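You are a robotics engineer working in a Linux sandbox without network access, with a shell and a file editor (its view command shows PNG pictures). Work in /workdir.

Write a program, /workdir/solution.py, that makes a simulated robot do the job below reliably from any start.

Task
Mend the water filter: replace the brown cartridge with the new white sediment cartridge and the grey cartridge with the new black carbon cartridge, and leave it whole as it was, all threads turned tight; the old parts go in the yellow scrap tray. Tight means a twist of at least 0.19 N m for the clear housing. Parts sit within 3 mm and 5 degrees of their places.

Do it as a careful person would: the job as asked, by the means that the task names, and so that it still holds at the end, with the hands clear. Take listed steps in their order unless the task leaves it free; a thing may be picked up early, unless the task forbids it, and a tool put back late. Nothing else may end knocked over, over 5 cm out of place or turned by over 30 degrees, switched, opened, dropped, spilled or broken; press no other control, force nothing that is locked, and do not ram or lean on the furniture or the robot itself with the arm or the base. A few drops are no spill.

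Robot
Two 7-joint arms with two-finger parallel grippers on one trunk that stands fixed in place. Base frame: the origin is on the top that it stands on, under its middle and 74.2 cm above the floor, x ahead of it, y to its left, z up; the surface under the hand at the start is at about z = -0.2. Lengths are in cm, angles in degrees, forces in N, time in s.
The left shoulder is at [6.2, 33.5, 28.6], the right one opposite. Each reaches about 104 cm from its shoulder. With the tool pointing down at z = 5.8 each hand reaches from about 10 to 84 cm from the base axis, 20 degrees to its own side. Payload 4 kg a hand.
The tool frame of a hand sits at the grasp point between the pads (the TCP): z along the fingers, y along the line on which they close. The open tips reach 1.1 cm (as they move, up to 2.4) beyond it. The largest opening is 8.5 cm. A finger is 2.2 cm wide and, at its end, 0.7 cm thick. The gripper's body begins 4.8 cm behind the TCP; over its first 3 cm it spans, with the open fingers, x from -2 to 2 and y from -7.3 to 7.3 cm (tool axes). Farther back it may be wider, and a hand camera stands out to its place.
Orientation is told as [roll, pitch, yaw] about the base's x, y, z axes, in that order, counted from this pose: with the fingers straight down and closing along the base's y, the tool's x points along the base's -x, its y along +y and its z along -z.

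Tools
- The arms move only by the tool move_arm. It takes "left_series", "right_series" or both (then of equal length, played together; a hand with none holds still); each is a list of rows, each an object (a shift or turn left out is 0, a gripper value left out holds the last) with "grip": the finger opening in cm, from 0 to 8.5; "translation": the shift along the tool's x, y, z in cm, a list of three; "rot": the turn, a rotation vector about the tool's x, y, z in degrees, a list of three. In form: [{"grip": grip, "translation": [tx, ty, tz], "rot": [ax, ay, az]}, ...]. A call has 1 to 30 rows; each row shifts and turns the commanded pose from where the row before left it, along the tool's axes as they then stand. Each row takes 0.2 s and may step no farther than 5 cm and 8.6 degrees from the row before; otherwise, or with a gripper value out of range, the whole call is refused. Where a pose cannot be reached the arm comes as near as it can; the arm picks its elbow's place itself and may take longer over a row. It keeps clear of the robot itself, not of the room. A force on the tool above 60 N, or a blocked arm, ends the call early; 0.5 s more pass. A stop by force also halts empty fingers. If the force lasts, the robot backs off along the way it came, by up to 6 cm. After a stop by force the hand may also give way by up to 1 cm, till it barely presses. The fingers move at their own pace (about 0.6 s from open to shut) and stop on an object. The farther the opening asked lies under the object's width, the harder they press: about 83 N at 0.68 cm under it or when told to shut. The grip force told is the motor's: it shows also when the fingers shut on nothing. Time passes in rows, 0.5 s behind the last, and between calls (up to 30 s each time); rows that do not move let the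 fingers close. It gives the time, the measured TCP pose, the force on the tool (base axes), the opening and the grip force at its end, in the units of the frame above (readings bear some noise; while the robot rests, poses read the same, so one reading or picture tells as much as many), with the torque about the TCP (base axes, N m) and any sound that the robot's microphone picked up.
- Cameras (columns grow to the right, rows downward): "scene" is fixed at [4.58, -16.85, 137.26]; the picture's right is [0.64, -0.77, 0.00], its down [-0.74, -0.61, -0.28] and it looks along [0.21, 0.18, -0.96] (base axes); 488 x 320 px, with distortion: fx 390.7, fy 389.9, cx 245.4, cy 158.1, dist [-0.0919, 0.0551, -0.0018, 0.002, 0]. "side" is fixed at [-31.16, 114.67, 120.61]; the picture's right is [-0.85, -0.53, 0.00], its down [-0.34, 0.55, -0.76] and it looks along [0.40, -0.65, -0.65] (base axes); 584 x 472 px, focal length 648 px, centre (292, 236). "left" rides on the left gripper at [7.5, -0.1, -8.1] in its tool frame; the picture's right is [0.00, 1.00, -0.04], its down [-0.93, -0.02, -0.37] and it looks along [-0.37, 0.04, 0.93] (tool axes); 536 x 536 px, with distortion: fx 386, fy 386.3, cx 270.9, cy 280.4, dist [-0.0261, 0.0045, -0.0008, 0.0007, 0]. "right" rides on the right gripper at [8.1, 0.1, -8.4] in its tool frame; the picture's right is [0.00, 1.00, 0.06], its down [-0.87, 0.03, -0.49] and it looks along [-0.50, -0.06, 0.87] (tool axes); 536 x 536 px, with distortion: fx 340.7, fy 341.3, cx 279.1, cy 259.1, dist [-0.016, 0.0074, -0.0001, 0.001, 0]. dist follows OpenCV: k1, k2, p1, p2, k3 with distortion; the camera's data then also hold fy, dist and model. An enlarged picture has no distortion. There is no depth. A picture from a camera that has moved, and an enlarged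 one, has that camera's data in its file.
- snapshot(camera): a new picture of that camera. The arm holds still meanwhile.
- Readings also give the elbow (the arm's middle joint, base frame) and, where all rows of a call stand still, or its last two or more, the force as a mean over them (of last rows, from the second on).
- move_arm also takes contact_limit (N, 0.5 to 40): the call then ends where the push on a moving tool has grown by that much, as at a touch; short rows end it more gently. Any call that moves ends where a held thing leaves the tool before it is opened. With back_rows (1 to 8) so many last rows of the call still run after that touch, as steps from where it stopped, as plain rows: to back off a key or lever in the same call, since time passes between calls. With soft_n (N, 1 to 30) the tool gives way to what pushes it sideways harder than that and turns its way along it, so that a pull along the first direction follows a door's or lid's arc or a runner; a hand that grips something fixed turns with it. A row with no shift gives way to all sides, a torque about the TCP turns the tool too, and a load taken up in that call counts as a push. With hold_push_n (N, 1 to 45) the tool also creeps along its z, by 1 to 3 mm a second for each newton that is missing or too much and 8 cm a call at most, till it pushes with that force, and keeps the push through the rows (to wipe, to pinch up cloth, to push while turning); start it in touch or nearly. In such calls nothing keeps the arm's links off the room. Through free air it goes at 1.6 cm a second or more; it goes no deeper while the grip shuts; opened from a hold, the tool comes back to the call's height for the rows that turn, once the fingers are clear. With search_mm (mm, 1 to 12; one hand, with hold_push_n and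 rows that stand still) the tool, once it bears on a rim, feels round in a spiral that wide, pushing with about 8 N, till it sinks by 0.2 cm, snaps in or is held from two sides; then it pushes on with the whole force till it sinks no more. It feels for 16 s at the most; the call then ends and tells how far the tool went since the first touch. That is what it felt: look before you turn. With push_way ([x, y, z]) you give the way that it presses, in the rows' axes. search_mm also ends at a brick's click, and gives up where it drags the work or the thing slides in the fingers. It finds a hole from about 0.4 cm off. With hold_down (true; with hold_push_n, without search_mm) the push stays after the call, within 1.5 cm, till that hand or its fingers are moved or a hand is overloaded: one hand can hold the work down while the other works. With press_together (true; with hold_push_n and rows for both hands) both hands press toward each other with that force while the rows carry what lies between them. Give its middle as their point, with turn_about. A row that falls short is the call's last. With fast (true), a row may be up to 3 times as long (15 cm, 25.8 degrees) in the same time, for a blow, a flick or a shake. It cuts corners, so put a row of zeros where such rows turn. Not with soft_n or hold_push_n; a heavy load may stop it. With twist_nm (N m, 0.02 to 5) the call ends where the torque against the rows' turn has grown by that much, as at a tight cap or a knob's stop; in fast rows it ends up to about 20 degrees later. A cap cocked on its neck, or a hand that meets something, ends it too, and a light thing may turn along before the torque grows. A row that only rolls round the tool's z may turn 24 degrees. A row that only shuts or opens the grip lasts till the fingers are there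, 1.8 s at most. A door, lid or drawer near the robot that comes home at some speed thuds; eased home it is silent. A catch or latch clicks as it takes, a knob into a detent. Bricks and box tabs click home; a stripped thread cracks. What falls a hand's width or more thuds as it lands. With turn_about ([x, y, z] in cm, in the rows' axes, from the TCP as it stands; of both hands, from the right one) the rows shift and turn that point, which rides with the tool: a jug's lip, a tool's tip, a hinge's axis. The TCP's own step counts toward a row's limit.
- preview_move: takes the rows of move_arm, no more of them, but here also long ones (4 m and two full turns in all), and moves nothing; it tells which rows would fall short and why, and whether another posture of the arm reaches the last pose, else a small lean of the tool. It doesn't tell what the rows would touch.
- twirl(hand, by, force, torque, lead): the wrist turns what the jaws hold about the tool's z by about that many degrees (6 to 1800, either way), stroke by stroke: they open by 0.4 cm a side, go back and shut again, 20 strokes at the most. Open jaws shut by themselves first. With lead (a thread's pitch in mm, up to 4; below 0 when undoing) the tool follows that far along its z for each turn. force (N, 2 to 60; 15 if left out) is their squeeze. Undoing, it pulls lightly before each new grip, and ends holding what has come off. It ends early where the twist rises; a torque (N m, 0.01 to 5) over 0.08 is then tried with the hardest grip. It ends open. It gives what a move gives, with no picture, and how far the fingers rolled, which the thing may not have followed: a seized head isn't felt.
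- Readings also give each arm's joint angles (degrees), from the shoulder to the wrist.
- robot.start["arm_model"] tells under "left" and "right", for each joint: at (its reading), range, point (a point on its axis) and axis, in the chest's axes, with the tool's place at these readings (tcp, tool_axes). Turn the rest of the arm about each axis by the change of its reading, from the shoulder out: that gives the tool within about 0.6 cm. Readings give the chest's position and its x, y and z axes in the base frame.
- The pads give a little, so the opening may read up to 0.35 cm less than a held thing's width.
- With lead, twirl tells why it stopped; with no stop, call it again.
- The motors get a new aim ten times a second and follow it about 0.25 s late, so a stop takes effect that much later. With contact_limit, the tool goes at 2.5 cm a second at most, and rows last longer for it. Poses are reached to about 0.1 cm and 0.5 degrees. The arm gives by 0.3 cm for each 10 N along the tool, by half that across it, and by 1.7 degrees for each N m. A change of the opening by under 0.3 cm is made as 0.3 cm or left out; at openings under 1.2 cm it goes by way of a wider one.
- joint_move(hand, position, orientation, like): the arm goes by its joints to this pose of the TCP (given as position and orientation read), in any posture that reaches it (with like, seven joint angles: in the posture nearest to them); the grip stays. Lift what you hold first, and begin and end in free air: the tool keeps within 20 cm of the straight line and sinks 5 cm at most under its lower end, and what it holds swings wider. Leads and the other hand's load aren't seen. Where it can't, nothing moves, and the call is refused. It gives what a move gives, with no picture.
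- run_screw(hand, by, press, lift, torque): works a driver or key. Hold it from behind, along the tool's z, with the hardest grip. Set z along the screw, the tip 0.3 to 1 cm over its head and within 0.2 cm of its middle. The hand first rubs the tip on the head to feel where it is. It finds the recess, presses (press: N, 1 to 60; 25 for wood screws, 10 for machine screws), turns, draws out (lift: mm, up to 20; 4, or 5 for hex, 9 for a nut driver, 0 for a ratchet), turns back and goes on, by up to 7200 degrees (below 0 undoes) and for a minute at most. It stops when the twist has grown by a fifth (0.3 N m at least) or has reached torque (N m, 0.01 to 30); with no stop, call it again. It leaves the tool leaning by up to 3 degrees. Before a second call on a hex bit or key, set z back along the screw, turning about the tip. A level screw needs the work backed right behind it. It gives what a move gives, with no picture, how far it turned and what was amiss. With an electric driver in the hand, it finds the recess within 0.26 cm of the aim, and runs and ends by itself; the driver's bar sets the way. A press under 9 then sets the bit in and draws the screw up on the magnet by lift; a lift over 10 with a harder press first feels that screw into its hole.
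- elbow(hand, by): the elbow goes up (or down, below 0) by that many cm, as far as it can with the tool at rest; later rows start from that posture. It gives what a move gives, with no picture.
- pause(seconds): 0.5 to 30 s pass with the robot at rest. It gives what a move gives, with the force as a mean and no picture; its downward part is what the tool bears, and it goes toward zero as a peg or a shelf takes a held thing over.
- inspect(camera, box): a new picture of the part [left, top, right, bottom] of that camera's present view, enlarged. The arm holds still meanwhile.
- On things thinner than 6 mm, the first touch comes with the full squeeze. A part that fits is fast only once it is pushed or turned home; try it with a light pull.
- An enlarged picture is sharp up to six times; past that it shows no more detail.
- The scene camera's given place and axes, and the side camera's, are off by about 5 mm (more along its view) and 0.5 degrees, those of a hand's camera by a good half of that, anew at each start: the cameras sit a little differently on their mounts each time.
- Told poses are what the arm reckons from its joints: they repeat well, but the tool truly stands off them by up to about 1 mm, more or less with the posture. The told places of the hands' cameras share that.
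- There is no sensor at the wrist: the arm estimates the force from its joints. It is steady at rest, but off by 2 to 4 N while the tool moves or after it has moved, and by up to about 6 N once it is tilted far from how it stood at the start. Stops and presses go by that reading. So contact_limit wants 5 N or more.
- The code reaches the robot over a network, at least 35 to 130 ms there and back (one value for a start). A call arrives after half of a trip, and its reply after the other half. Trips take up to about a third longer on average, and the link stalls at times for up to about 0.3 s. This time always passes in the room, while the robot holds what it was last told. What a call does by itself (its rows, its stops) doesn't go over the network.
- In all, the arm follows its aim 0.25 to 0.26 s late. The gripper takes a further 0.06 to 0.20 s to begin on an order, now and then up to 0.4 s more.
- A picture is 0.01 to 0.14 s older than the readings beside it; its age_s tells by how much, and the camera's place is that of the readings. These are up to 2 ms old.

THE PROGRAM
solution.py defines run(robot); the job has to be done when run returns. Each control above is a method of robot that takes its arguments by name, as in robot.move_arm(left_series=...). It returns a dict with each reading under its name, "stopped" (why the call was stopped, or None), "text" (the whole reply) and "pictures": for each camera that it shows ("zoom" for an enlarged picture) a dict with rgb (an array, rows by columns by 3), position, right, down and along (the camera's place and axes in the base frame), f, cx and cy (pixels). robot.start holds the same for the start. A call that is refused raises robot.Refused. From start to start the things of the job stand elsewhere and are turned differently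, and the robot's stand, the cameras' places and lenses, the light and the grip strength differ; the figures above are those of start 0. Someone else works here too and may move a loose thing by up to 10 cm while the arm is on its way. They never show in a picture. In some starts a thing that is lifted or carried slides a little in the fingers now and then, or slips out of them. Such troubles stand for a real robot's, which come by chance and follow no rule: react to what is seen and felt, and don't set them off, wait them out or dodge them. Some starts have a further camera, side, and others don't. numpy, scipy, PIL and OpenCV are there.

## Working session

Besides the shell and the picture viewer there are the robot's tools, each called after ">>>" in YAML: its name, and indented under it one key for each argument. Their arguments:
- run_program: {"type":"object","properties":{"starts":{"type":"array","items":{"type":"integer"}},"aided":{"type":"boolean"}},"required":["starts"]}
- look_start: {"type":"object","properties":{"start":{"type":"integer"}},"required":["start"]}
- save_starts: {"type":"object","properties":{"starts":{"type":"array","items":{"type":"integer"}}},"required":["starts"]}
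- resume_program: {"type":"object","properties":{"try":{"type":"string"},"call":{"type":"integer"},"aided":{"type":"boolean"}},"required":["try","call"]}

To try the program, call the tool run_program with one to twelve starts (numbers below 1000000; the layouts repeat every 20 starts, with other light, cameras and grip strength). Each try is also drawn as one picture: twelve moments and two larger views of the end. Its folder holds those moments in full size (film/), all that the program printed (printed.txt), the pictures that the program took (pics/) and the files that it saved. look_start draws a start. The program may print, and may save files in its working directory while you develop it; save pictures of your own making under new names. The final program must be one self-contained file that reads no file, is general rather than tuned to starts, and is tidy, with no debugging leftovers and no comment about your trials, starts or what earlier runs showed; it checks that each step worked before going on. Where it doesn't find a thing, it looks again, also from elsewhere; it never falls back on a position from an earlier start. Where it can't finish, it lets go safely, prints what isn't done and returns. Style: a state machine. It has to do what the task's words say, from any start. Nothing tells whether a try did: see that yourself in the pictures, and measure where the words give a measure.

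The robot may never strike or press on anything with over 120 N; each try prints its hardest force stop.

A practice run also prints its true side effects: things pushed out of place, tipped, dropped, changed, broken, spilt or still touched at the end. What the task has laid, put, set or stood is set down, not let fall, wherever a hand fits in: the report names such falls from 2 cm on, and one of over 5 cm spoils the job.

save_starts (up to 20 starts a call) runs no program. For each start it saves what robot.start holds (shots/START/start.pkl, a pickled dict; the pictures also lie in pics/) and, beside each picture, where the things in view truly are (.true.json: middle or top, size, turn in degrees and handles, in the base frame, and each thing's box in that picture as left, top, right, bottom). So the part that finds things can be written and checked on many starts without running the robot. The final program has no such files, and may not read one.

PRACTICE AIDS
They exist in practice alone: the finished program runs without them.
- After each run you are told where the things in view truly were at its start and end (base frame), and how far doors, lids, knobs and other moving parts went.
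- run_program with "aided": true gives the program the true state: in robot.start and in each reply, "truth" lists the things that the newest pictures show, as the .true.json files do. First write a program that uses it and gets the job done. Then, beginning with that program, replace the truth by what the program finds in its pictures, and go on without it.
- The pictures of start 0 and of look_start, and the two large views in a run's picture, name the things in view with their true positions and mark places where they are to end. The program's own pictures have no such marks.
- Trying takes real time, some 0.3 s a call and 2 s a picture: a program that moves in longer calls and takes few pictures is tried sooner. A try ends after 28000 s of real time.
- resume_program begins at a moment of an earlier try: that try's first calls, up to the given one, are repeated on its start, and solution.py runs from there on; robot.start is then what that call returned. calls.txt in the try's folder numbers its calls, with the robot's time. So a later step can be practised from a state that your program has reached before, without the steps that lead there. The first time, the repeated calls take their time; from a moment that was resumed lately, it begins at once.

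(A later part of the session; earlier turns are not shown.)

>>> run_program:
  starts: [7,203,216,27,219,221,222,224,225,226,229,230]
  aided: true

```text
start 7: the program ran to its end; ended at 1408 s after 576 calls; force stops 0; side effects: none; picture: runs/019_start7/film.png
truly, at the start (base frame, cm): white sediment cartridge middle [36.8, 25.1, 4.8], turned -82.0 degrees; black carbon cartridge middle [60.4, 20.0, 1.1], turned 84.0 degrees; blue end cap middle [37.4, -0.8, 14.1], turned -80.0 degrees; clear housing middle [37.4, -0.8, 10.1], turned -10.0 degrees; blue end cap middle [39.2, -11.1, 14.1], turned -80.0 degrees; clear housing middle [39.2, -11.1, 10.2], turned 52.0 degrees; brown cartridge middle [37.4, -0.8, 8.6], turned -80.0 degrees; grey cartridge middle [39.2, -11.1, 8.6], turned -80.0 degrees; scrap top [32.2, -29.3, 0.7], turned 77.0 degrees; water filter leaflet middle [60.7, -7.4, 12.6], turned -99.0 degrees; water filter base middle [38.5, -7.0, 7.4], turned -80.0 degrees; yellow scrap tray middle [32.2, -29.3, 1.5], turned 77.0 degrees; grey board middle [35.0, -3.7, -0.2], turned -97.0 degrees
truly, at the end (base frame, cm): white sediment cartridge middle [37.6, -0.8, 8.6], turned 0.0 degrees; black carbon cartridge middle [39.4, -11.1, 8.6], turned 158.0 degrees; blue end cap middle [37.5, -0.8, 14.1], turned -75.0 degrees; clear housing middle [37.5, -0.8, 10.1], turned 39.0 degrees; blue end cap middle [39.3, -11.0, 14.1], turned -82.0 degrees; clear housing middle [39.3, -11.0, 10.1], turned 114.0 degrees; brown cartridge middle [29.3, -25.3, 5.2], turned -124.0 degrees; grey cartridge middle [34.8, -33.3, 5.2], turned -75.0 degrees; scrap top [32.2, -29.3, 0.7], turned 77.0 degrees; yellow scrap tray middle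 [32.2, -29.3, 1.5], turned 77.0 degrees
truly, parts that move: red gift box left lid wing turns from 90 (shut) to 0 (open) degrees: 0 at the start, 0 to 0 on the way, 0 at the end; red gift box left inner wall turns from 90 (shut) to 0 (open) degrees: -0 at the start, -0 to -0 on the way, -0 at the end; red gift box left back ear turns from 90 (shut) to 0 (open) degrees: 0 at the start, 0 to 0 on the way, 0 at the end; red gift box left wall top turns from 90 (shut) to 0 (open) degrees: -0 at the start, -0 to -0 on the way, -0 at the end; red gift box left outer wall turns from 90 (shut) to 0 (open) degrees: -0 at the start, -0 to -0 on the way, -0 at the end; red gift box tuck flap turns from 90 (shut) to 0 (open) degrees: -0 at the start, -0 to -0 on the way, -0 at the end
FIT: the white sediment cartridge slipped out of the fingers
The filter has its new cartridges and is closed tight; the old ones are in the tray.
real 2339 calls 576

start 203: the program ran to its end; ended at 1286 s after 525 calls; force stops 0; side effects: none; picture: runs/019_start203/film.png
truly, at the start (base frame, cm): white sediment cartridge middle [29.6, 15.2, 4.9], turned -73.0 degrees; black carbon cartridge middle [42.1, 26.1, 4.9], turned 143.0 degrees; blue end cap middle [36.6, -0.1, 14.0], turned -87.0 degrees; clear housing middle [36.6, -0.1, 10.3], turned 164.0 degrees; blue end cap middle [37.1, -10.3, 14.0], turned -87.0 degrees; clear housing middle [37.1, -10.3, 10.2], turned 135.0 degrees; brown cartridge middle [36.6, -0.1, 8.6], turned -87.0 degrees; grey cartridge middle [37.1, -10.3, 8.6], turned -87.0 degrees; scrap top [30.6, -32.4, 0.9], turned 94.0 degrees; yellow scrap tray middle [30.6, -32.4, 1.8], turned 94.0 degrees; water filter leaflet middle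 [57.1, 0.5, 12.8], turned -91.0 degrees; water filter base middle [36.9, -6.3, 7.4], turned -87.0 degrees; grey board middle [30.9, -4.1, 0.0], turned -89.0 degrees
truly, at the end (base frame, cm): white sediment cartridge middle [36.6, -0.2, 8.6], turned -82.0 degrees; black carbon cartridge middle [37.3, -10.4, 8.6], turned 83.0 degrees; blue end cap middle [36.7, -0.2, 14.0], turned -94.0 degrees; clear housing middle [36.7, -0.2, 10.1], turned 80.0 degrees; blue end cap middle [37.2, -10.4, 14.0], turned -95.0 degrees; clear housing middle [37.2, -10.4, 10.1], turned 147.0 degrees; brown cartridge middle [34.0, -34.5, 5.3], turned -136.0 degrees; grey cartridge middle [26.7, -30.3, 5.3], turned 82.0 degrees; scrap top [30.6, -32.5, 0.9], turned 94.0 degrees; yellow scrap tray middle [30.6, -32.5, 1.8], turned 94.0 degrees
truly, parts that move: red gift box left lid wing turns from 90 (shut) to 0 (open) degrees: 0 at the start, 0 to 0 on the way, 0 at the end; red gift box left inner wall turns from 90 (shut) to 0 (open) degrees: -0 at the start, -0 to -0 on the way, -0 at the end; red gift box left back ear turns from 90 (shut) to 0 (open) degrees: 0 at the start, 0 to 0 on the way, 0 at the end; red gift box left wall top turns from 90 (shut) to 0 (open) degrees: -0 at the start, -0 to -0 on the way, -0 at the end
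The filter has its new cartridges and is closed tight; the old ones are in the tray.
real 2158 calls 525

start 216: the program ran to its end; ended at 1339 s after 539 calls; force stops 1, the hardest at 60 N; side effects: none; picture: runs/019_start216/film.png
truly, at the start (base frame, cm): white sediment cartridge middle [38.7, 3.9, 4.7], turned -163.0 degrees; black carbon cartridge middle [33.6, 13.0, 4.7], turned -76.0 degrees; blue end cap middle [35.7, -10.2, 14.4], turned -95.0 degrees; clear housing middle [35.7, -10.2, 10.4], turned 150.0 degrees; blue end cap middle [34.7, -21.0, 14.4], turned -95.0 degrees; clear housing middle [34.7, -21.0, 10.2], turned -95.0 degrees; brown cartridge middle [35.7, -10.2, 8.6], turned -95.0 degrees; grey cartridge middle [34.7, -21.0, 8.6], turned -95.0 degrees; scrap top [27.8, -39.9, 0.4], turned -7.0 degrees; water filter leaflet middle [57.9, -13.6, 12.3], turned -93.0 degrees; yellow scrap tray middle [27.8, -39.9, 1.2], turned -7.0 degrees; water filter base middle [35.1, -16.8, 7.3], turned -95.0 degrees; grey board middle [31.9, -14.6, -0.5], turned -95.0 degrees
truly, at the end (base frame, cm): white sediment cartridge middle [36.0, -10.5, 8.6], turned 174.0 degrees; black carbon cartridge middle [34.7, -21.4, 8.6], turned -100.0 degrees; blue end cap middle [35.8, -10.5, 14.4], turned -128.0 degrees; clear housing middle [35.8, -10.5, 10.2], turned 132.0 degrees; blue end cap middle [34.8, -21.3, 14.4], turned -113.0 degrees; clear housing middle [34.8, -21.3, 10.2], turned -89.0 degrees; brown cartridge middle [29.8, -44.2, 5.1], turned -165.0 degrees; grey cartridge middle [30.7, -37.5, 5.1], turned -152.0 degrees; scrap top [27.6, -41.4, 0.4], turned -8.0 degrees; yellow scrap tray middle [27.6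, -41.4, 1.2], turned -8.0 degrees
truly, parts that move: red gift box left inner wall turns from 90 (shut) to 0 (open) degrees: -0 at the start, -0 to -0 on the way, -0 at the end; red gift box left lid wing turns from 90 (shut) to 0 (open) degrees: 0 at the start, 0 to 0 on the way, 0 at the end; red gift box left wall top turns from 90 (shut) to 0 (open) degrees: -0 at the start, -0 to -0 on the way, -0 at the end; red gift box left back ear turns from 90 (shut) to 0 (open) degrees: 0 at the start, 0 to 0 on the way, 0 at the end
The filter has its new cartridges and is closed tight; the old ones are in the tray.
real 2297 calls 539

start 27: the program ran to its end; ended at 1455 s after 586 calls; force stops 0; side effects: none; picture: runs/019_start27/film.png
truly, at the start (base frame, cm): white sediment cartridge middle [36.8, 25.1, 4.8], turned -82.0 degrees; black carbon cartridge middle [60.1, 19.7, 1.1], turned 90.0 degrees; blue end cap middle [37.4, -0.8, 14.1], turned -80.0 degrees; clear housing middle [37.4, -0.8, 10.1], turned -10.0 degrees; blue end cap middle [39.2, -11.1, 14.1], turned -80.0 degrees; clear housing middle [39.2, -11.1, 10.2], turned 52.0 degrees; brown cartridge middle [37.4, -0.8, 8.6], turned -80.0 degrees; grey cartridge middle [39.2, -11.1, 8.6], turned -80.0 degrees; scrap top [32.2, -29.3, 0.7], turned 77.0 degrees; yellow scrap tray middle [32.2, -29.3, 1.5], turned 77.0 degrees; water filter leaflet middle [60.7, -7.4, 12.6], turned -99.0 degrees; water filter base middle [38.5, -7.0, 7.4], turned -80.0 degrees; grey board middle [35.0, -3.7, -0.2], turned -97.0 degrees
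truly, at the end (base frame, cm): white sediment cartridge middle [37.6, -0.5, 8.6], turned -116.0 degrees; black carbon cartridge middle [39.4, -10.8, 8.6], turned 173.0 degrees; blue end cap middle [37.6, -0.5, 14.1], turned -87.0 degrees; clear housing middle [37.6, -0.5, 10.1], turned 45.0 degrees; blue end cap middle [39.4, -10.8, 14.1], turned -50.0 degrees; clear housing middle [39.4, -10.8, 10.1], turned 119.0 degrees; brown cartridge middle [29.5, -25.0, 5.2], turned -123.0 degrees; grey cartridge middle [34.9, -33.1, 5.2], turned -56.0 degrees; scrap top [32.3, -29.2, 0.7], turned 77.0 degrees; yellow scrap tray middle [32.3, -29.2, 1.5], turned 77.0 degrees
FIT: the black carbon cartridge has moved
FIT: the blue end cap is not where it was
The filter has its new cartridges and is closed tight; the old ones are in the tray.
real 2306 calls 586

start 219: the program ran to its end; ended at 1286 s after 521 calls; force stops 0; side effects: none; picture: runs/019_start219/film.png
truly, at the start (base frame, cm): white sediment cartridge middle [40.1, 25.0, 5.3], turned 144.0 degrees; black carbon cartridge middle [43.1, 36.5, 5.3], turned 41.0 degrees; blue end cap middle [42.2, 6.0, 15.5], turned -105.0 degrees; clear housing middle [42.2, 6.0, 11.1], turned -105.0 degrees; blue end cap middle [39.1, -5.0, 15.5], turned -105.0 degrees; clear housing middle [39.1, -5.0, 11.1], turned -105.0 degrees; brown cartridge middle [42.2, 6.0, 9.5], turned -105.0 degrees; grey cartridge middle [39.1, -5.0, 9.5], turned -105.0 degrees; scrap top [38.0, -25.1, 0.8], turned -176.0 degrees; water filter leaflet middle [61.9, 4.9, 12.7], turned -84.0 degrees; water filter base middle [40.4, -0.6, 8.1], turned -105.0 degrees; yellow scrap tray middle [38.0, -25.1,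 1.6], turned -176.0 degrees; grey board middle [35.9, 2.0, -0.1], turned -86.0 degrees
truly, at the end (base frame, cm): white sediment cartridge middle [42.4, 5.9, 9.5], turned 127.0 degrees; black carbon cartridge middle [39.3, -5.2, 9.5], turned -4.0 degrees; blue end cap middle [42.3, 5.9, 15.5], turned -96.0 degrees; clear housing middle [42.3, 5.9, 11.1], turned 82.0 degrees; blue end cap middle [39.2, -5.1, 15.5], turned -66.0 degrees; clear housing middle [39.2, -5.1, 11.1], turned -41.0 degrees; brown cartridge middle [35.5, -22.4, 5.7], turned -161.0 degrees; grey cartridge middle [40.6, -28.1, 5.7], turned 143.0 degrees; scrap top [38.0, -25.2, 0.8], turned -176.0 degrees; red gift box left inner wall middle [14.5, -75.1, -0.4], turned to -0.0 degrees (shut 90.0, open 0.0)
truly, parts that move: red gift box left inner wall turns from 90 (shut) to 0 (open) degrees: -0 at the start, -0 to -0 on the way, -0 at the end
The filter has its new cartridges and is closed tight; the old ones are in the tray.
real 2285 calls 521

start 221: the program ran to its end; ended at 1231 s after 512 calls; force stops 0; side effects: none; picture: runs/019_start221/film.png
truly, at the start (base frame, cm): white sediment cartridge middle [27.1, 4.6, 5.3], turned 62.0 degrees; black carbon cartridge middle [26.5, 25.9, 4.3], turned -172.0 degrees; blue end cap middle [35.5, -5.6, 15.0], turned -95.0 degrees; clear housing middle [35.5, -5.6, 10.9], turned 18.0 degrees; blue end cap middle [34.6, -16.4, 15.0], turned -95.0 degrees; clear housing middle [34.6, -16.4, 10.8], turned -50.0 degrees; brown cartridge middle [35.5, -5.6, 9.2], turned -95.0 degrees; grey cartridge middle [34.6, -16.4, 9.2], turned -95.0 degrees; scrap top [27.3, -38.5, 0.9], turned 87.0 degrees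; yellow scrap tray middle [27.3, -38.5, 1.8], turned 87.0 degrees; water filter leaflet middle [56.5, -11.4, 12.8], turned -93.0 degrees; water filter base middle [35.0, -12.1, 7.9], turned -95.0 degrees
truly, at the end (base frame, cm): white sediment cartridge middle [35.7, -5.8, 9.2], turned 40.0 degrees; black carbon cartridge middle [34.6, -16.7, 9.2], turned 86.0 degrees; blue end cap middle [35.6, -5.8, 15.0], turned -93.0 degrees; clear housing middle [35.6, -5.8, 10.8], turned -161.0 degrees; blue end cap middle [34.6, -16.6, 15.0], turned -94.0 degrees; clear housing middle [34.6, -16.6, 10.8], turned -28.0 degrees; brown cartridge middle [30.8, -41.8, 5.6], turned 172.0 degrees; grey cartridge middle [31.3, -35.6, 5.6], turned -134.0 degrees; scrap top [27.3, -38.6, 0.9], turned 87.0 degrees; yellow scrap tray middle [27.3, -38.6, 1.8], turned 87.0 degrees
The filter has its new cartridges and is closed tight; the old ones are in the tray.
real 2072 calls 512

start 222: the program ran to its end; ended at 1323 s after 549 calls; force stops 0; side effects: none; picture: runs/019_start222/film.png
truly, at the start (base frame, cm): white sediment cartridge middle [49.9, 30.6, 4.7], turned -167.0 degrees; black carbon cartridge middle [38.3, 20.8, 5.7], turned 11.0 degrees; blue end cap middle [39.9, -0.8, 15.4], turned -87.0 degrees; clear housing middle [39.9, -0.8, 11.2], turned -87.0 degrees; blue end cap middle [40.5, -11.7, 15.4], turned -87.0 degrees; clear housing middle [40.5, -11.7, 11.2], turned -45.0 degrees; brown cartridge middle [39.9, -0.8, 9.6], turned -87.0 degrees; grey cartridge middle [40.5, -11.7, 9.6], turned -87.0 degrees; scrap top [33.8, -33.2, 1.3], turned 97.0 degrees; water filter base middle [40.3, -7.4, 8.4], turned -87.0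 degrees; yellow scrap tray middle [33.8, -33.2, 2.3], turned 97.0 degrees; water filter leaflet middle [59.9, -6.9, 13.2], turned -86.0 degrees; grey board middle [33.5, -8.0, 0.4], turned -86.0 degrees
truly, at the end (base frame, cm): white sediment cartridge middle [39.8, -1.0, 9.6], turned 147.0 degrees; black carbon cartridge middle [39.7, -12.0, 9.6], turned -25.0 degrees; blue end cap middle [39.7, -1.0, 15.4], turned -65.0 degrees; clear housing middle [39.7, -1.0, 11.2], turned 172.0 degrees; blue end cap middle [39.7, -12.0, 15.4], turned -105.0 degrees; clear housing middle [39.7, -12.0, 11.2], turned 153.0 degrees; brown cartridge middle [38.3, -35.9, 6.1], turned -136.0 degrees; grey cartridge middle [29.6, -30.2, 6.1], turned -63.0 degrees; scrap top [33.8, -33.0, 1.3], turned 98.0 degrees; yellow scrap tray middle [33.8, -33.0, 2.3], turned 98.0 degrees
UNCAP: the cap does not come off
UNCAP: the cap does not come off
UNCAP: the hand was stopped on its way up
RECOVER: the hand was stopped on its way up
RECOVER: the hand was stopped on its way up
RECOVER: the hand was stopped on its way up
RECOVER: the hand was stopped on its way up
RECOVER: the hand was stopped on its way up
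RECOVER: the hand was stopped on its way up
RECOVER: the arm was stopped on its way
The filter has its new cartridges and is closed tight; the old ones are in the tray.
real 2198 calls 549

start 224: the program ran to its end; ended at 1228 s after 509 calls; force stops 0; side effects: none; picture: runs/019_start224/film.png
truly, at the start (base frame, cm): white sediment cartridge middle [38.1, 34.6, 5.0], turned -108.0 degrees; black carbon cartridge middle [33.2, 43.8, 4.1], turned -1.0 degrees; blue end cap middle [36.0, 12.7, 14.6], turned -92.0 degrees; clear housing middle [36.0, 12.7, 10.6], turned 32.0 degrees; blue end cap middle [35.7, 1.9, 14.6], turned -92.0 degrees; clear housing middle [35.7, 1.9, 10.6], turned 62.0 degrees; brown cartridge middle [36.0, 12.7, 9.0], turned -92.0 degrees; grey cartridge middle [35.7, 1.9, 9.0], turned -92.0 degrees; scrap top [31.7, -18.7, 0.8], turned 96.0 degrees; water filter leaflet middle [57.3, 9.8, 12.7], turned -90.0 degrees; water filter base middle [35.9, 6.2, 7.7], turned -92.0 degrees; grey board middle [30.9, 6.5, -0.1], turned -90.0 degrees; yellow scrap tray middle [31.7, -18.7, 1.7], turned 96.0 degrees
truly, at the end (base frame, cm): white sediment cartridge middle [36.3, 13.0, 9.0], turned -150.0 degrees; black carbon cartridge middle [36.0, 2.1, 9.0], turned -70.0 degrees; blue end cap middle [36.2, 13.0, 14.6], turned -81.0 degrees; clear housing middle [36.2, 13.0, 10.5], turned 63.0 degrees; blue end cap middle [36.0, 2.3, 14.6], turned -79.0 degrees; clear housing middle [36.0, 2.3, 10.5], turned -22.0 degrees; brown cartridge middle [28.3, -22.2, 5.5], turned -94.0 degrees; grey cartridge middle [35.0, -14.8, 5.5], turned -111.0 degrees; scrap top [31.7, -18.6, 0.8], turned 96.0 degrees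; red gift box left inner wall middle [3.7, -68.7, -0.4], turned to -0.0 degrees (shut 90.0, open 0.0)
truly, parts that move: red gift box left lid wing turns from 90 (shut) to 0 (open) degrees: 0 at the start, 0 to 0 on the way, 0 at the end; red gift box left inner wall turns from 90 (shut) to 0 (open) degrees: -0 at the start, -0 to -0 on the way, -0 at the end
The filter has its new cartridges and is closed tight; the old ones are in the tray.
real 2097 calls 509

start 225: the program ran to its end; ended at 1460 s after 604 calls; force stops 0; side effects: none; picture: runs/019_start225/film.png
truly, at the start (base frame, cm): white sediment cartridge middle [30.1, 18.8, 5.3], turned -41.0 degrees; black carbon cartridge middle [29.9, 31.0, 5.3], turned 83.0 degrees; blue end cap middle [33.5, 3.5, 15.2], turned -92.0 degrees; clear housing middle [33.5, 3.5, 11.1], turned 80.0 degrees; blue end cap middle [33.1, -7.7, 15.2], turned -92.0 degrees; clear housing middle [33.1, -7.7, 10.9], turned -92.0 degrees; brown cartridge middle [33.5, 3.5, 9.3], turned -92.0 degrees; grey cartridge middle [33.1, -7.7, 9.3], turned -92.0 degrees; scrap top [25.4, -28.9, 0.8], turned 93.0 degrees; water filter leaflet middle [52.8, -2.7, 12.7], turned -92.0 degrees; water filter base middle [33.3, -3.2, 8.0], turned -92.0 degrees; grey board middle [27.8, -2.0, 0.0], turned -92.0 degrees; yellow scrap tray middle [25.4, -28.9, 1.6], turned 93.0 degrees
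truly, at the end (base frame, cm): white sediment cartridge middle [33.6, 3.7, 9.3], turned -162.0 degrees; black carbon cartridge middle [33.6, -7.5, 9.3], turned 23.0 degrees; blue end cap middle [33.5, 3.7, 15.2], turned -120.0 degrees; clear housing middle [33.5, 3.7, 10.9], turned -121.0 degrees; blue end cap middle [33.4, -7.5, 15.2], turned 1.0 degrees; clear housing middle [33.4, -7.5, 10.9], turned 61.0 degrees; brown cartridge middle [21.2, -26.6, 5.7], turned -81.0 degrees; grey cartridge middle [28.7, -26.2, 5.7], turned -174.0 degrees; scrap top [25.4, -29.0, 0.8], turned 93.0 degrees; yellow scrap tray middle [25.4, -29.0, 1.6], turned 93.0 degrees
UNCAP: the cap does not come off
UNCAP: the blue end cap slipped out of the fingers
FIT: the white sediment cartridge slipped out of the fingers
The filter has its new cartridges and is closed tight; the old ones are in the tray.
real 2470 calls 604

start 226: the program ran to its end; ended at 682 s after 296 calls; force stops 0; side effects: none; picture: runs/019_start226/film.png
truly, at the start (base frame, cm): white sediment cartridge middle [34.2, 21.2, 5.5], turned 145.0 degrees; black carbon cartridge middle [56.4, 37.0, 1.7], turned 130.0 degrees; blue end cap middle [38.6, 6.9, 14.8], turned -90.0 degrees; clear housing middle [38.6, 6.9, 10.8], turned -90.0 degrees; blue end cap middle [38.6, -3.7, 14.8], turned -90.0 degrees; clear housing middle [38.6, -3.7, 10.8], turned -90.0 degrees; brown cartridge middle [38.6, 6.9, 9.3], turned -90.0 degrees; grey cartridge middle [38.6, -3.7, 9.3], turned -90.0 degrees; scrap top [31.2, -20.7, 1.3], turned 67.0 degrees; yellow scrap tray middle [31.2, -20.7, 2.1], turned 67.0 degrees; water filter leaflet middle [60.8, 3.4, 13.2], turned -97.0 degrees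; water filter base middle [38.6, 0.5, 8.0], turned -90.0 degrees; grey board middle [34.5, 2.1, 0.4], turned -96.0 degrees
truly, at the end (base frame, cm): white sediment cartridge middle [34.2, 21.1, 5.5], turned 145.0 degrees; black carbon cartridge middle [42.4, 28.5, 5.5], turned 120.0 degrees; blue end cap middle [38.6, 7.1, 14.8], turned -88.0 degrees; clear housing middle [36.5, 39.6, 6.0], turned -37.0 degrees; blue end cap middle [38.7, -3.4, 14.8], turned -89.0 degrees; clear housing middle [49.6, 39.7, 6.0], turned 41.0 degrees; brown cartridge middle [38.5, 7.2, 9.3], turned -90.0 degrees; grey cartridge middle [38.6, -3.3, 9.3], turned -89.0 degrees; scrap top [31.2, -20.8, 1.3], turned 67.0 degrees
UNCAP: the cap does not come off
UNCAP: the cap does not come off
UNCAP: the cap does not come off
UNCAP: the cap does not come off
UNCAP: the cap does not come off
UNCAP: the cap does not come off
UNCAP: the cap does not come off
UNCAP: the cap does not come off
Not done: uncap the blue end cap, uncap the blue end cap, scrap the brown cartridge, fit the white sediment cartridge, scrap the grey cartridge, fit the black carbon cartridge, fit the clear housing, tighten the clear housing, fit the clear housing, tighten the clear housing
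real 1217 calls 296

start 229: the program ran to its end; ended at 1399 s after 569 calls; force stops 0; side effects: none; picture: runs/019_start229/film.png
truly, at the start (base frame, cm): white sediment cartridge middle [36.8, 39.5, 1.6], turned 0.0 degrees; black carbon cartridge middle [45.1, 26.5, 5.4], turned -129.0 degrees; blue end cap middle [37.6, 7.3, 15.0], turned -85.0 degrees; clear housing middle [37.6, 7.3, 10.9], turned -36.0 degrees; blue end cap middle [38.5, -3.4, 15.0], turned -85.0 degrees; clear housing middle [38.5, -3.4, 10.9], turned -2.0 degrees; brown cartridge middle [37.6, 7.3, 9.3], turned -85.0 degrees; grey cartridge middle [38.5, -3.4, 9.3], turned -85.0 degrees; scrap top [32.0, -24.6, 1.2], turned 90.0 degrees; water filter leaflet middle [57.5, -3.4, 13.1], turned -91.0 degrees; yellow scrap tray middle [32.0, -24.6, 2.1], turned 90.0 degrees; water filter base middle [38.2, 0.9, 8.1], turned -85.0 degrees; grey board middle [32.2, 0.5, 0.3], turned -90.0 degrees
truly, at the end (base frame, cm): white sediment cartridge middle [37.9, 7.5, 9.3], turned 83.0 degrees; black carbon cartridge middle [38.7, -3.4, 9.3], turned -160.0 degrees; blue end cap middle [37.8, 7.4, 15.0], turned -80.0 degrees; clear housing middle [37.8, 7.4, 10.9], turned -87.0 degrees; blue end cap middle [38.7, -3.4, 15.0], turned -68.0 degrees; clear housing middle [38.7, -3.4, 10.9], turned -2.0 degrees; brown cartridge middle [29.3, -22.2, 5.8], turned -94.0 degrees; grey cartridge middle [34.7, -26.9, 5.8], turned -98.0 degrees; scrap top [32.1, -24.6, 1.2], turned 90.0 degrees
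UNCAP: something is in the way of setting the part down
The filter has its new cartridges and is closed tight; the old ones are in the tray.
real 2374 calls 569

start 230: the program ran to its end; ended at 879 s after 371 calls; force stops 0; side effects: wf base was pushed out of place; picture: runs/019_start230/film.png
truly, at the start (base frame, cm): white sediment cartridge middle [19.8, -2.6, 4.8], turned -138.0 degrees; black carbon cartridge middle [23.1, 11.6, 4.8], turned 44.0 degrees; blue end cap middle [42.9, 4.1, 14.1], turned 3.0 degrees; clear housing middle [42.9, 4.1, 10.0], turned 3.0 degrees; blue end cap middle [53.3, 4.8, 14.1], turned 3.0 degrees; clear housing middle [53.3, 4.8, 10.0], turned 3.0 degrees; brown cartridge middle [42.9, 4.1, 8.6], turned 3.0 degrees; grey cartridge middle [53.3, 4.8, 8.6], turned 3.0 degrees; scrap top [75.5, -3.7, 0.7], turned -22.0 degrees; water filter leaflet middle [51.5, 24.5, 12.5], turned -8.0 degrees; water filter base middle [49.2, 4.5, 7.3], turned 3.0 degrees; grey board middle [49.9, -1.9, -0.2], turned -7.0 degrees
truly, at the end (base frame, cm): white sediment cartridge middle [18.9, -5.8, 4.8], turned -130.0 degrees; black carbon cartridge middle [20.6, 2.5, 2.0], turned -13.0 degrees; blue end cap middle [27.0, -8.0, 1.2], turned -36.0 degrees; clear housing middle [30.0, 1.2, 6.2], turned 126.0 degrees; blue end cap middle [32.5, 14.8, 13.7], turned -1.0 degrees; clear housing middle [56.1, -6.7, 6.2], turned 56.0 degrees; brown cartridge middle [22.1, 16.1, 8.2], turned -1.0 degrees; grey cartridge middle [32.4, 14.2, 8.3], turned 12.0 degrees; scrap top [75.5, -3.6, 0.7], turned -22.0 degrees; water filter base middle [28.3, 14.7, 7.0], turned -11.0 degrees; water filter leaflet middle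 [51.7, 27.7, 12.5], turned -9.0 degrees
SURVEY: the arm was stopped on its way
SURVEY: the arm was stopped on its way
SURVEY: the arm was stopped on its way
SURVEY: the arm was stopped on its way
UNSCREW: the arm was stopped on its way
UNCAP: the hand was stopped on its way up
RECOVER: the hand was stopped on its way up
RECOVER: the hand was stopped on its way up
RECOVER: the hand was stopped on its way up
RECOVER: the hand was stopped on its way up
RECOVER: the hand was stopped on its way up
RECOVER: the hand was stopped on its way up
RECOVER: the hand was stopped on its way up
RECOVER: the arm was stopped on its way
RECOVER: there is no room to put the blue end cap down
RECOVER: there is no room to put the blue end cap down
RECOVER: there is no room to put the blue end cap down
RECOVER: there is no room to put the blue end cap down
RECOVER: there is no room to put the blue end cap down
RECOVER: there is no room to put the blue end cap down
RECOVER: there is no room to put the blue end cap down
RECOVER: there is no room to put the blue end cap down
RECOVER: there is no room to put the blue end cap down
RECOVER: there is no room to put the blue end cap down
RECOVER: there is no room to put the blue end cap down
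RECOVER: there is no room to put the blue end cap down
RECOVER: there is no room to put the blue end cap down
RECOVER: there is no room to put the blue end cap down
RECOVER: there is no room to put the blue end cap down
RECOVER: there is no room to put the blue end cap down
Not done: stand the blue end cap, scrap the brown cartridge, fit the white sediment cartridge, scrap the grey cartridge, fit the black carbon cartridge, fit the blue end cap, fit the blue end cap, fit the clear housing, tighten the clear housing, fit the clear housing, tighten the clear housing
real 1306 calls 371
```

```bash
cd /workdir && ls && ls runs | tail -30 && wc -l src/*.py && cat lg.sh build.sh
```

```text
__pycache__
brief.py
build.sh
dev.py
ed.py
hist.py
lg.sh
lib0.py
mo.py
mont.py
moved.py
pics
pr.sh
quick.py
rd.py
runs
shots
show_truth.py
sim.py
sims.sh
solution.py
src
start0
t1.py
t10.py
t11.py
t12.py
t13.py
t14.py
t15.py
t16.py
t17.py
t18.py
t2.py
t3.py
t4.py
t5.py
t6.py
t7.py
t7b.py
t8.py
t9.py
tight.py
vd.py
view
017_start207
017_start209
017_start210
017_start211
017_start213
017_start214
018_start0
018_start203
018_start204
018_start205
018_start208
018_start212
018_start213
018_start215
018_start216
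018_start217
018_start218
018_start7
019_start203
019_start216
019_start219
019_start221
019_start222
019_start224
019_start225
019_start226
019_start229
019_start230
019_start27
019_start7
   246 src/a_head.py
   142 src/b_view.py
   314 src/c_find.py
   205 src/d_arm.py
   110 src/e_bench.py
   305 src/f_plan.py
   251 src/g_eyes.py
   446 src/h_job.py
   125 src/z_debug.py
  2144 total
#!/bin/bash
# lg.sh RUN from to  (call numbers)
awk -v a=$2 -v b=$3 '{ if ($1+0>0) n=$1+0; if (n>=a && n<=b && $2!="snapshot") print }' /workdir/runs/$1/log.txt | sed "s/array//g;s/  */ /g;s/, / /g;s/move_ //;s/'//g;s/{contact_l: 6.0}/CL/;s/; the commanded pose is now the measured one//;s/stopped ([a-z]* hand)/STOP/" | cut -c1-${4:-210}
#!/bin/bash
# ./build.sh            -> final solution.py ;  ./build.sh dbg [names using truth]
cd /workdir; cat src/[a-y]_*.py > solution.py
if [ "$1" = dbg ]; then cat src/z_debug.py >> solution.py; [ -f extra.py ] && cat extra.py >> solution.py; fi
python3 -m py_compile solution.py && wc -l solution.py
```

```bash
cd /workdir && cat src/h_job.py
```

```text
# ---------------------------------------------------------------- the job

class State(Enum):
    SURVEY = auto()
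    DECIDE = auto()
    RELOCATE = auto()
    FIND = auto()
    STAND = auto()
    FREE = auto()
    UNSCREW = auto()
    UNCAP = auto()
    SCRAP = auto()
    FIT = auto()
    TIGHTEN = auto()
    CHECK = auto()
    RECOVER = auto()
    GIVE_UP = auto()
    FINISH = auto()
    DONE = auto()


class Job:
    """The state machine. Each step works on one part and hands back to DECIDE, which picks the next."""

    TRIES_PER_STEP = 8

    def __init__(self, robot):
        link = Link(robot)
        self.bench = Bench()
        self.arms = [Arm(link, "left"), Arm(link, "right")]
        self.pilot = Pilot(self.bench, self.arms)
        self.eyes = Eyes(link, self.bench, self.pilot)
        self.fitter = None          # the arm that turns the housings while the other holds the filter
        self.brace_room = None      # the room that the holding arm needs
        self.stroke = None          # the angle by which the wrist turns a housing in one go
        self.part = None
        self.checked = False
        self.moved_apart = set()
        self.tries = Counter()

    def run(self):
        state = State.SURVEY
        while state is not State.DONE:
            state = self.step(state)

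    def step(self, state):
        if state not in (State.DECIDE, State.GIVE_UP):
            self.tries[state, self.part] += 1
            if self.tries[state, self.part] > self.TRIES_PER_STEP * (3 if state in (State.RECOVER, State.STAND, State.FIND) else 1):
                return State.GIVE_UP
            self.pilot.variety = 4.0 * min(self.tries[state, self.part] - 1, 4)
        try:
            return getattr(self, state.name.lower())() or State.DECIDE
        except (Setback, ValueError) as setback:
            print(f"{state.name}: {setback}")
            return State.RECOVER

    # States

    def survey(self):
        self.eyes.survey()
        self.share_out_work()

    def open_steps(self):
        """What is still to do, in order, as pairs of a state and its part."""
        seats, seated = self.bench.seats, Place.SEATED
        steps = [(State.FIND, part) for part in self.bench.parts if part.place is Place.LOST]
        steps += [(State.STAND, part) for part in self.bench.parts if part.place is Place.LOOSE and part.shape.axis[2] < 0.9]
        steps += [(State.UNSCREW, seat.housing) for seat in seats
                  if seat.housing.place is seated and (seat.crooked or not seat.new.place is seat.cap.place is seated)]
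        steps += [(State.UNCAP, seat.cap) for seat in seats if seat.cap.place is seated and seat.new.place is not seated]
        for seat in seats:
            steps += [(State.SCRAP, seat.old)] * (seat.old.place is not Place.SCRAPPED)
            steps += [(State.FIT, seat.new)] * (seat.new.place is not seated)
        steps += [(State.FIT, seat.cap) for seat in seats if seat.cap.place is not seated]
        for seat in seats:
            steps += [(State.FIT, seat.housing)] * (seat.housing.place is not seated)
            steps += [(State.TIGHTEN, seat.housing)] * (not seat.tight)
        return steps

    def decide(self):
        if self.fitter is None:
            return State.SURVEY
        steps = self.open_steps()
        self.checked = self.checked and not steps
        state, self.part = steps[0] if steps else (State.FINISH if self.checked else State.CHECK, None)
        if self.bench.in_doubt:
            state = State.RELOCATE
        braced = state in (State.UNSCREW, State.UNCAP, State.TIGHTEN) or (state is State.FIT and self.part.kind is HOUSING)
        if self.pilot.holder and not braced:
            self.pilot.make_room(self.pilot.holder)
        return state

    def relocate(self):
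        self.eyes.relocate()

    def find(self):
        self.eyes.search(self.part)

    def stand(self):
        """Stand a part upright where the fitting arm can take it from above."""
        leans = (0, 45, -45, 35, -35, 25, -25, 60, -60, 90, -90, 120, -120)
        grasp = self.pilot.best_grasp(self.part, self.arms, leans, self.parking(self.part))
        if grasp is None:
            return State.FREE
        self.take(self.part, grasp)
        self.park(grasp.arm)
        return State.DECIDE

    def free(self):
        """Make room round a part that no hand can get at: move its neighbour, or nudge it into the open."""
        bench, part = self.bench, self.part
        if part is part.seat.old and bench.in_tray(part):
            part.place = Place.SCRAPPED
            return State.DECIDE
        for other in sorted(bench.parts, key=lambda other: other.shape.distance(part.shape.core).min()):
            near = other.shape.distance(part.shape.core).min() < 3 + other.shape.height
            if other is not part and other.place is Place.LOOSE and near and (part, other) not in self.moved_apart:
                self.moved_apart.add((part, other))
                self.part = other
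                return State.STAND
        grasp, way = self.pilot.best_nudge(part)
        if grasp is None:
            raise Setback(f"no hand can get at the {part.kind.name}")
        arm = grasp.arm
        self.reach_for(part, grasp)
        down = (-UP @ arm.pose.axes).tolist()
        slides = part.shape.upright or abs(way @ part.shape.axis) > 0.9
        arm.press(TOUCH, push_way=down)
        arm.move(arm.pose.shifted(way * (6 if slides else 3)), 0.2, hold_push_n=TOUCH, push_way=down)
        part.place = Place.LOST
        self.pilot.rise(arm)
        return State.DECIDE

    def unscrew(self):
        arm, housing = self.fitter, self.part
        self.take(housing, self.start_of_stroke(housing, -1))
        for turned in np.arange(self.stroke, 2 * THREAD_TURN, self.stroke):
            if arm.roll(-self.stroke, 12, THREAD_PITCH, twist_nm=1.6):
                raise Setback("the housing does not turn")
            if turned > THREAD_TURN + 100:
                start = arm.pose
                if not arm.feel(start.raised(1.2), 0.1):
                    break
                arm.move(start)
            self.change_grip(arm, self.stroke)
        else:
            raise Setback("the housing does not come off its thread")
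        housing.place, housing.seat.turned = Place.HELD, 0.0
        housing.seat.tight = housing.seat.crooked = False
        arm.load.centre[2] -= THREAD_PITCH * THREAD_TURN / 360
        self.park(arm)

    def uncap(self):
        arm, cap = self.fitter, self.part
        self.hold_filter()
        grasp = self.pilot.best_grasp(cap, [arm], (0,), self.seat_spot(cap), cap.seat.parts)
        if grasp is None:
            self.share_out_work()
            raise Setback("the hand cannot get at the cap")
        self.take(cap, grasp)
        if arm.move(arm.pose.raised(3), 0.15, contact_limit=40):
            raise Setback("the cap does not come off")
        cap.place = Place.HELD
        self.park(arm)

    def scrap(self):
        part = self.part
        grasp = self.pilot.best_grasp(part, self.arms, (0, 20, -20, 40, -40), self.pilot.tray_spots(part))
        if grasp is None:
            part.place = Place.LOOSE
            return State.STAND
        arm = grasp.arm
        self.take(part, grasp)
        if arm.feel(arm.pose.raised(2), 0.25):
            raise Setback(f"the {part.kind.name} is stuck")
        part.place = Place.HELD
        for _ in range(3):
            self.lift(arm)
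            planned, pose = self.bench.tray.centre, self.placement(arm, self.pilot.tray_spots(part))
            self.eyes.track_tray(self.eyes.approach(arm, self.pilot.aloft(arm, pose)))
            if level_distance(planned, self.bench.tray.centre) < 2:
                break
        self.set_down(arm, self.placement(arm, self.pilot.tray_spots(part)), Place.SCRAPPED)
        return State.DECIDE

    def fit(self):
        """Put a new cartridge, a cap or a housing on its seat."""
        part = self.part
        arms = [self.fitter] if part.kind is HOUSING else self.arms
        grasp = self.pilot.best_grasp(part, arms, (0,), self.seat_spot(part), part.seat.parts)
        if grasp is None and self.pilot.holder:
            self.pilot.release()
            return State.FIT
        if grasp is None:
            return State.STAND
        arm = grasp.arm
        self.take(part, grasp)
        self.lift(arm)
        arm.link.snapped = False
        self.lower_onto_seat(arm, part)
        if part.kind is HOUSING:
            arm.press(8, 4, search_mm=4)
            part.place = Place.SEATED
            return State.TIGHTEN
        if part.kind is CAP:
            self.press_home(arm)
        self.let_go(arm, Place.SEATED)
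        return State.DECIDE

    def tighten(self):
        """Screw a housing down until it twice running withstands the twist; an early stop means a crossed thread."""
        arm, housing, seat = self.fitter, self.part, self.part.seat
        if arm.part is not housing:
            self.take(housing, self.start_of_stroke(housing, 1))
        for _ in range(int(1.8 * THREAD_TURN / self.stroke)):
            start, rolled, stopped = arm.pose, 0, False
            while rolled < self.stroke - 8:
                stopped_before, rolled_before = stopped, rolled
                stopped = arm.roll(self.stroke - rolled, 1 if stopped else 2, THREAD_PITCH, twist_nm=TIGHT_TWIST)
                rolled = angle_between(start.axes[:, 0], arm.pose.axes[:, 0]) if stopped else self.stroke
                seat.turned += rolled - rolled_before
                if stopped and "torque" not in stopped:
                    raise Setback("the hand was stopped while turning the housing")
                if stopped and stopped_before and rolled < rolled_before + 5:
                    seat.crooked = seat.turned < THREAD_TURN / 2
                    seat.tight = not seat.crooked
                    self.let_go(arm, Place.SEATED)
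                    return
            self.change_grip(arm, -rolled)
        if not arm.feel(arm.pose.raised(1.2), 0.1):
            housing.place = Place.HELD
        raise Setback("the housing does not get tight")

    def check(self):
        self.eyes.check_result()
        self.checked = True

    def recover(self):
        """Get the hands empty and up, whatever went wrong."""
        for arm in self.arms:
            if arm.part and arm.part.place is Place.SEATED:
                self.let_go(arm, Place.SEATED)
            elif arm.part:
                self.park(arm)
            elif arm is not self.pilot.holder:
                self.pilot.rise(arm)

    def give_up(self):
        for arm in sorted(self.arms, key=lambda arm: arm is self.pilot.holder):
            try:
                if arm.part:
                    arm.feel(arm.pose.raised(self.bench.table - 1 - arm.held.centre[2] + arm.held.rise))
                    self.let_go(arm, Place.LOOSE)
                self.pilot.rest(arm)
            except Setback as setback:
                print(f"GIVE_UP: {setback}")
        steps = [f"{state.name.lower()} the {part.kind.name}" for state, part in self.open_steps()]
        print("Not done: " + (", ".join(steps) or "the last check"))
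        return State.DONE

    def finish(self):
        for arm in self.arms:
            self.pilot.rest(arm)
        print("The filter has its new cartridges and is closed tight; the old ones are in the tray.")
        return State.DONE

    # Handling

    def share_out_work(self):
        """Choose which arm turns the housings and which one holds the filter down."""
        pilot = self.pilot
        pilot.release()
        _, pose, holder = min(((*pilot.best_brace(arm), arm) for arm in self.arms), key=lambda option: option[0])
        if pose is None:
            raise Setback("neither hand can hold the filter down")
        self.fitter, self.brace_room = pilot.other(holder), pilot.brace_room(holder, pose)

    def parking(self, part):
        return self.pilot.parking_spots(self.fitter, part, self.brace_room)

    def seat_spot(self, part):
        return [self.bench.home(part).foot], [0.0]

    def placement(self, arm, spots, without=()):
        feet, costs = spots
        cost, pose = self.pilot.best_placement(arm, arm.load, feet, costs, without) if len(feet) else (BLOCKED, None)
        if cost >= BLOCKED and self.pilot.holder:
            self.pilot.release()
            return self.placement(arm, spots, without)
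        if cost >= BLOCKED:
            raise Setback(f"there is no room to put the {arm.part.kind.name} down")
        return pose

    def hold_filter(self):
        """Press the loose filter onto the board with the hand that is not fitting."""
        pilot = self.pilot
        arm = pilot.other(self.fitter)
        if pilot.holder is arm and arm.reading("contact_force")[2] > BRACE_FORCE / 2:
            return
        pilot.make_room(arm)
        self.eyes.track_filter(self.eyes.look_at(self.bench.deck.position + UP * 5, 2, [arm]))
        _, pose = pilot.best_brace(arm)
        if pose is None:
            self.share_out_work()
            raise Setback("there is no room to hold the filter down")
        arm.grip(0)
        pilot.travel(arm, pilot.aloft(arm, pose))
        if arm.feel(pose.raised(1.2)):
            raise Setback("the holding hand touched something over the deck")
        arm.press(BRACE_FORCE, 11, push_way=(-UP @ pose.axes).tolist(), soft_n=2, hold_down=True)
        if np.linalg.norm(arm.pose.position - pose.position) > 1.5 or arm.reading("contact_force")[2] < BRACE_FORCE / 2:
            raise Setback("the holding hand does not bear on the deck")
        pilot.holder, self.brace_room = arm, arm.body

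    def start_of_stroke(self, housing, way):
        self.hold_filter()
        cost, middle, self.stroke = self.pilot.stroke(self.fitter, housing.seat, self.pilot.holder.body)
        if cost >= BLOCKED:
            self.share_out_work()
            raise Setback("there is no room to turn the housing")
        return Grasp(self.fitter, middle.turned(turn(UP, way * self.stroke / 2), middle.position), open_width(housing.shape))

    def reach_for(self, part, grasp):
        """Go to a part, see where exactly it is by now, and bring the fingers down to it."""
        arm, pose, planned = grasp.arm, grasp.pose, part.shape
        self.pilot.make_room(arm)
        arm.grip(grasp.opening)
        clear = max(planned.centre[2] + planned.rise + 4.5 - pose.position[2], 3)
        views = self.eyes.approach(arm, pose.raised(clear))
        if part.place is Place.SEATED:
            self.eyes.track_filter(views)
        else:
            self.eyes.track(part, views)
        shift = part.shape.centre - planned.centre
        if np.linalg.norm(shift) > 1.5 or angle_between(planned.axis, part.shape.axis) > 12:
            raise Setback(f"the {part.kind.name} has moved")
        swivel = 0 if planned.upright else bearing(part.shape.axis) - bearing(planned.axis)
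        pose = pose.turned(turn(UP, swivel), planned.centre).shifted(shift)
        arm.glide(pose.raised(clear - 0.7))
        if arm.feel(pose) and arm.pose.position[2] > pose.position[2] + 0.5:
            raise Setback(f"the fingers touched something on their way to the {part.kind.name}")

    def take(self, part, grasp):
        self.reach_for(part, grasp)
        self.close_fingers(grasp.arm, part)
        if part.place is not Place.SEATED:
            part.place = Place.HELD

    def close_fingers(self, arm, part):
        width = 2 * part.shape.radius
        arm.grip(width - SQUEEZE)
        if not arm.squeezing or abs(arm.opening - width) > 0.55:
            arm.grip(open_width(part.shape))
            if part.place is not Place.SEATED:
                part.place = Place.LOST
            raise Setback(f"the fingers did not get the {part.kind.name}")
        arm.part, arm.load = part, in_hand(part, arm.pose)

    def open_fingers(self, arm, place):
        part = arm.give_up_part(place)
        if place is Place.SEATED:
            part.shape = self.bench.home(part)
        arm.grip(2 * part.shape.radius + 1.5)
        return part

    def let_go(self, arm, place):
        self.open_fingers(arm, place)
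        self.pilot.rise(arm)

    def change_grip(self, arm, degrees):
        """Let go of a housing, turn the wrist back and take hold again."""
        housing = self.open_fingers(arm, Place.SEATED)
        arm.roll(degrees, 12)
        pose = arm.pose
        arm.glide(Pose(at_height(housing.shape.centre, pose.position[2]), tool_axes(bearing(-pose.axes[:, 0]))))
        self.close_fingers(arm, housing)

    def lift(self, arm):
        """Raise the held part over everything and see how it sits in the fingers."""
        self.pilot.rise(arm)
        self.eyes.view(arm)

    def park(self, arm):
        self.lift(arm)
        self.set_down(arm, self.placement(arm, self.parking(arm.part)), Place.LOOSE)

    def set_down(self, arm, pose, place):
        """Carry the held part to where this pose would put it, and lower it until it stands."""
        bench, target = self.bench, arm.load.out_of(pose)
        if level_distance(arm.pose.position, pose.position) > 0.3 or angle_between(arm.pose.axes[:, 0], pose.axes[:, 0]) > 3:
            self.pilot.travel(arm, self.pilot.aloft(arm, pose))
        self.eyes.view(arm)
        pose = aligned(arm.pose, arm.load, target)
        if not (arm.feel(pose.raised(1.3)) or arm.feel(pose.raised(-2), 0.15)):
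            raise Setback("the part found nothing to stand on")
        if self.height_over(arm, target, 1.0) > 1.0:
            bench.spots = bench.spots[np.linalg.norm((bench.spots - target.centre)[:, :2], axis=1) > 6]
            raise Setback("something is in the way of setting the part down")
        self.let_go(arm, place)

    def height_over(self, arm, target, expected):
        """How far the held part is over its target; if that is more than expected, it may have slid."""
        if arm.held.centre[2] - target.centre[2] > expected:
            self.eyes.view(arm)
        return arm.held.centre[2] - target.centre[2]

    def lower_onto_seat(self, arm, part):
        bench = self.bench
        if part.kind is HOUSING:
            tallest, rest, pose = CAP.seat_level + CAP.height, 1.5, self.start_of_stroke(part, 1).pose
        else:
            tallest, rest, pose = POST_HEIGHT, 0.7, self.placement(arm, self.seat_spot(part), part.seat.parts)
        entry = (tallest - part.kind.seat_level) * bench.scale
        self.eyes.track_filter(self.eyes.approach(arm, self.pilot.aloft(arm, pose)))
        home = bench.home(part)
        pose = aligned(arm.pose, arm.load, home)
        arm.glide(pose.raised(entry + 3))
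        for _ in range(3):
            for height, step in ((entry + 0.8, 0.5), (entry - 0.8, 0.15), (min(1.6, entry - 0.9), 0.5), (-1.2, 0.15)):
                if arm.pose.position[2] > pose.position[2] + height and arm.feel(pose.raised(height), step):
                    break
            if self.height_over(arm, home, rest) < rest:
                return
            arm.press(8, search_mm=4)
            pose = pose.shifted(at_height(arm.pose.position - pose.position, 0))
        raise Setback(f"the {part.kind.name} does not go down onto its seat")

    def press_home(self, arm):
        """Press the held cap harder and harder until it has been heard to snap onto its post."""
        for force in (14, 20, 27, 35, 44):
            arm.press(force)
            if arm.link.snapped:
                return
        raise Setback("the cap did not snap home")


def aligned(pose, load, target):
    """The pose nearest to a given one that puts a held part at the target."""
    held = load.out_of(pose)
    tilt = Rotation.from_rotvec(np.cross(held.axis, target.axis)).as_matrix()
    return pose.turned(tilt, held.centre).shifted(target.centre - held.centre)


def run(robot):
    Job(robot).run()
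```

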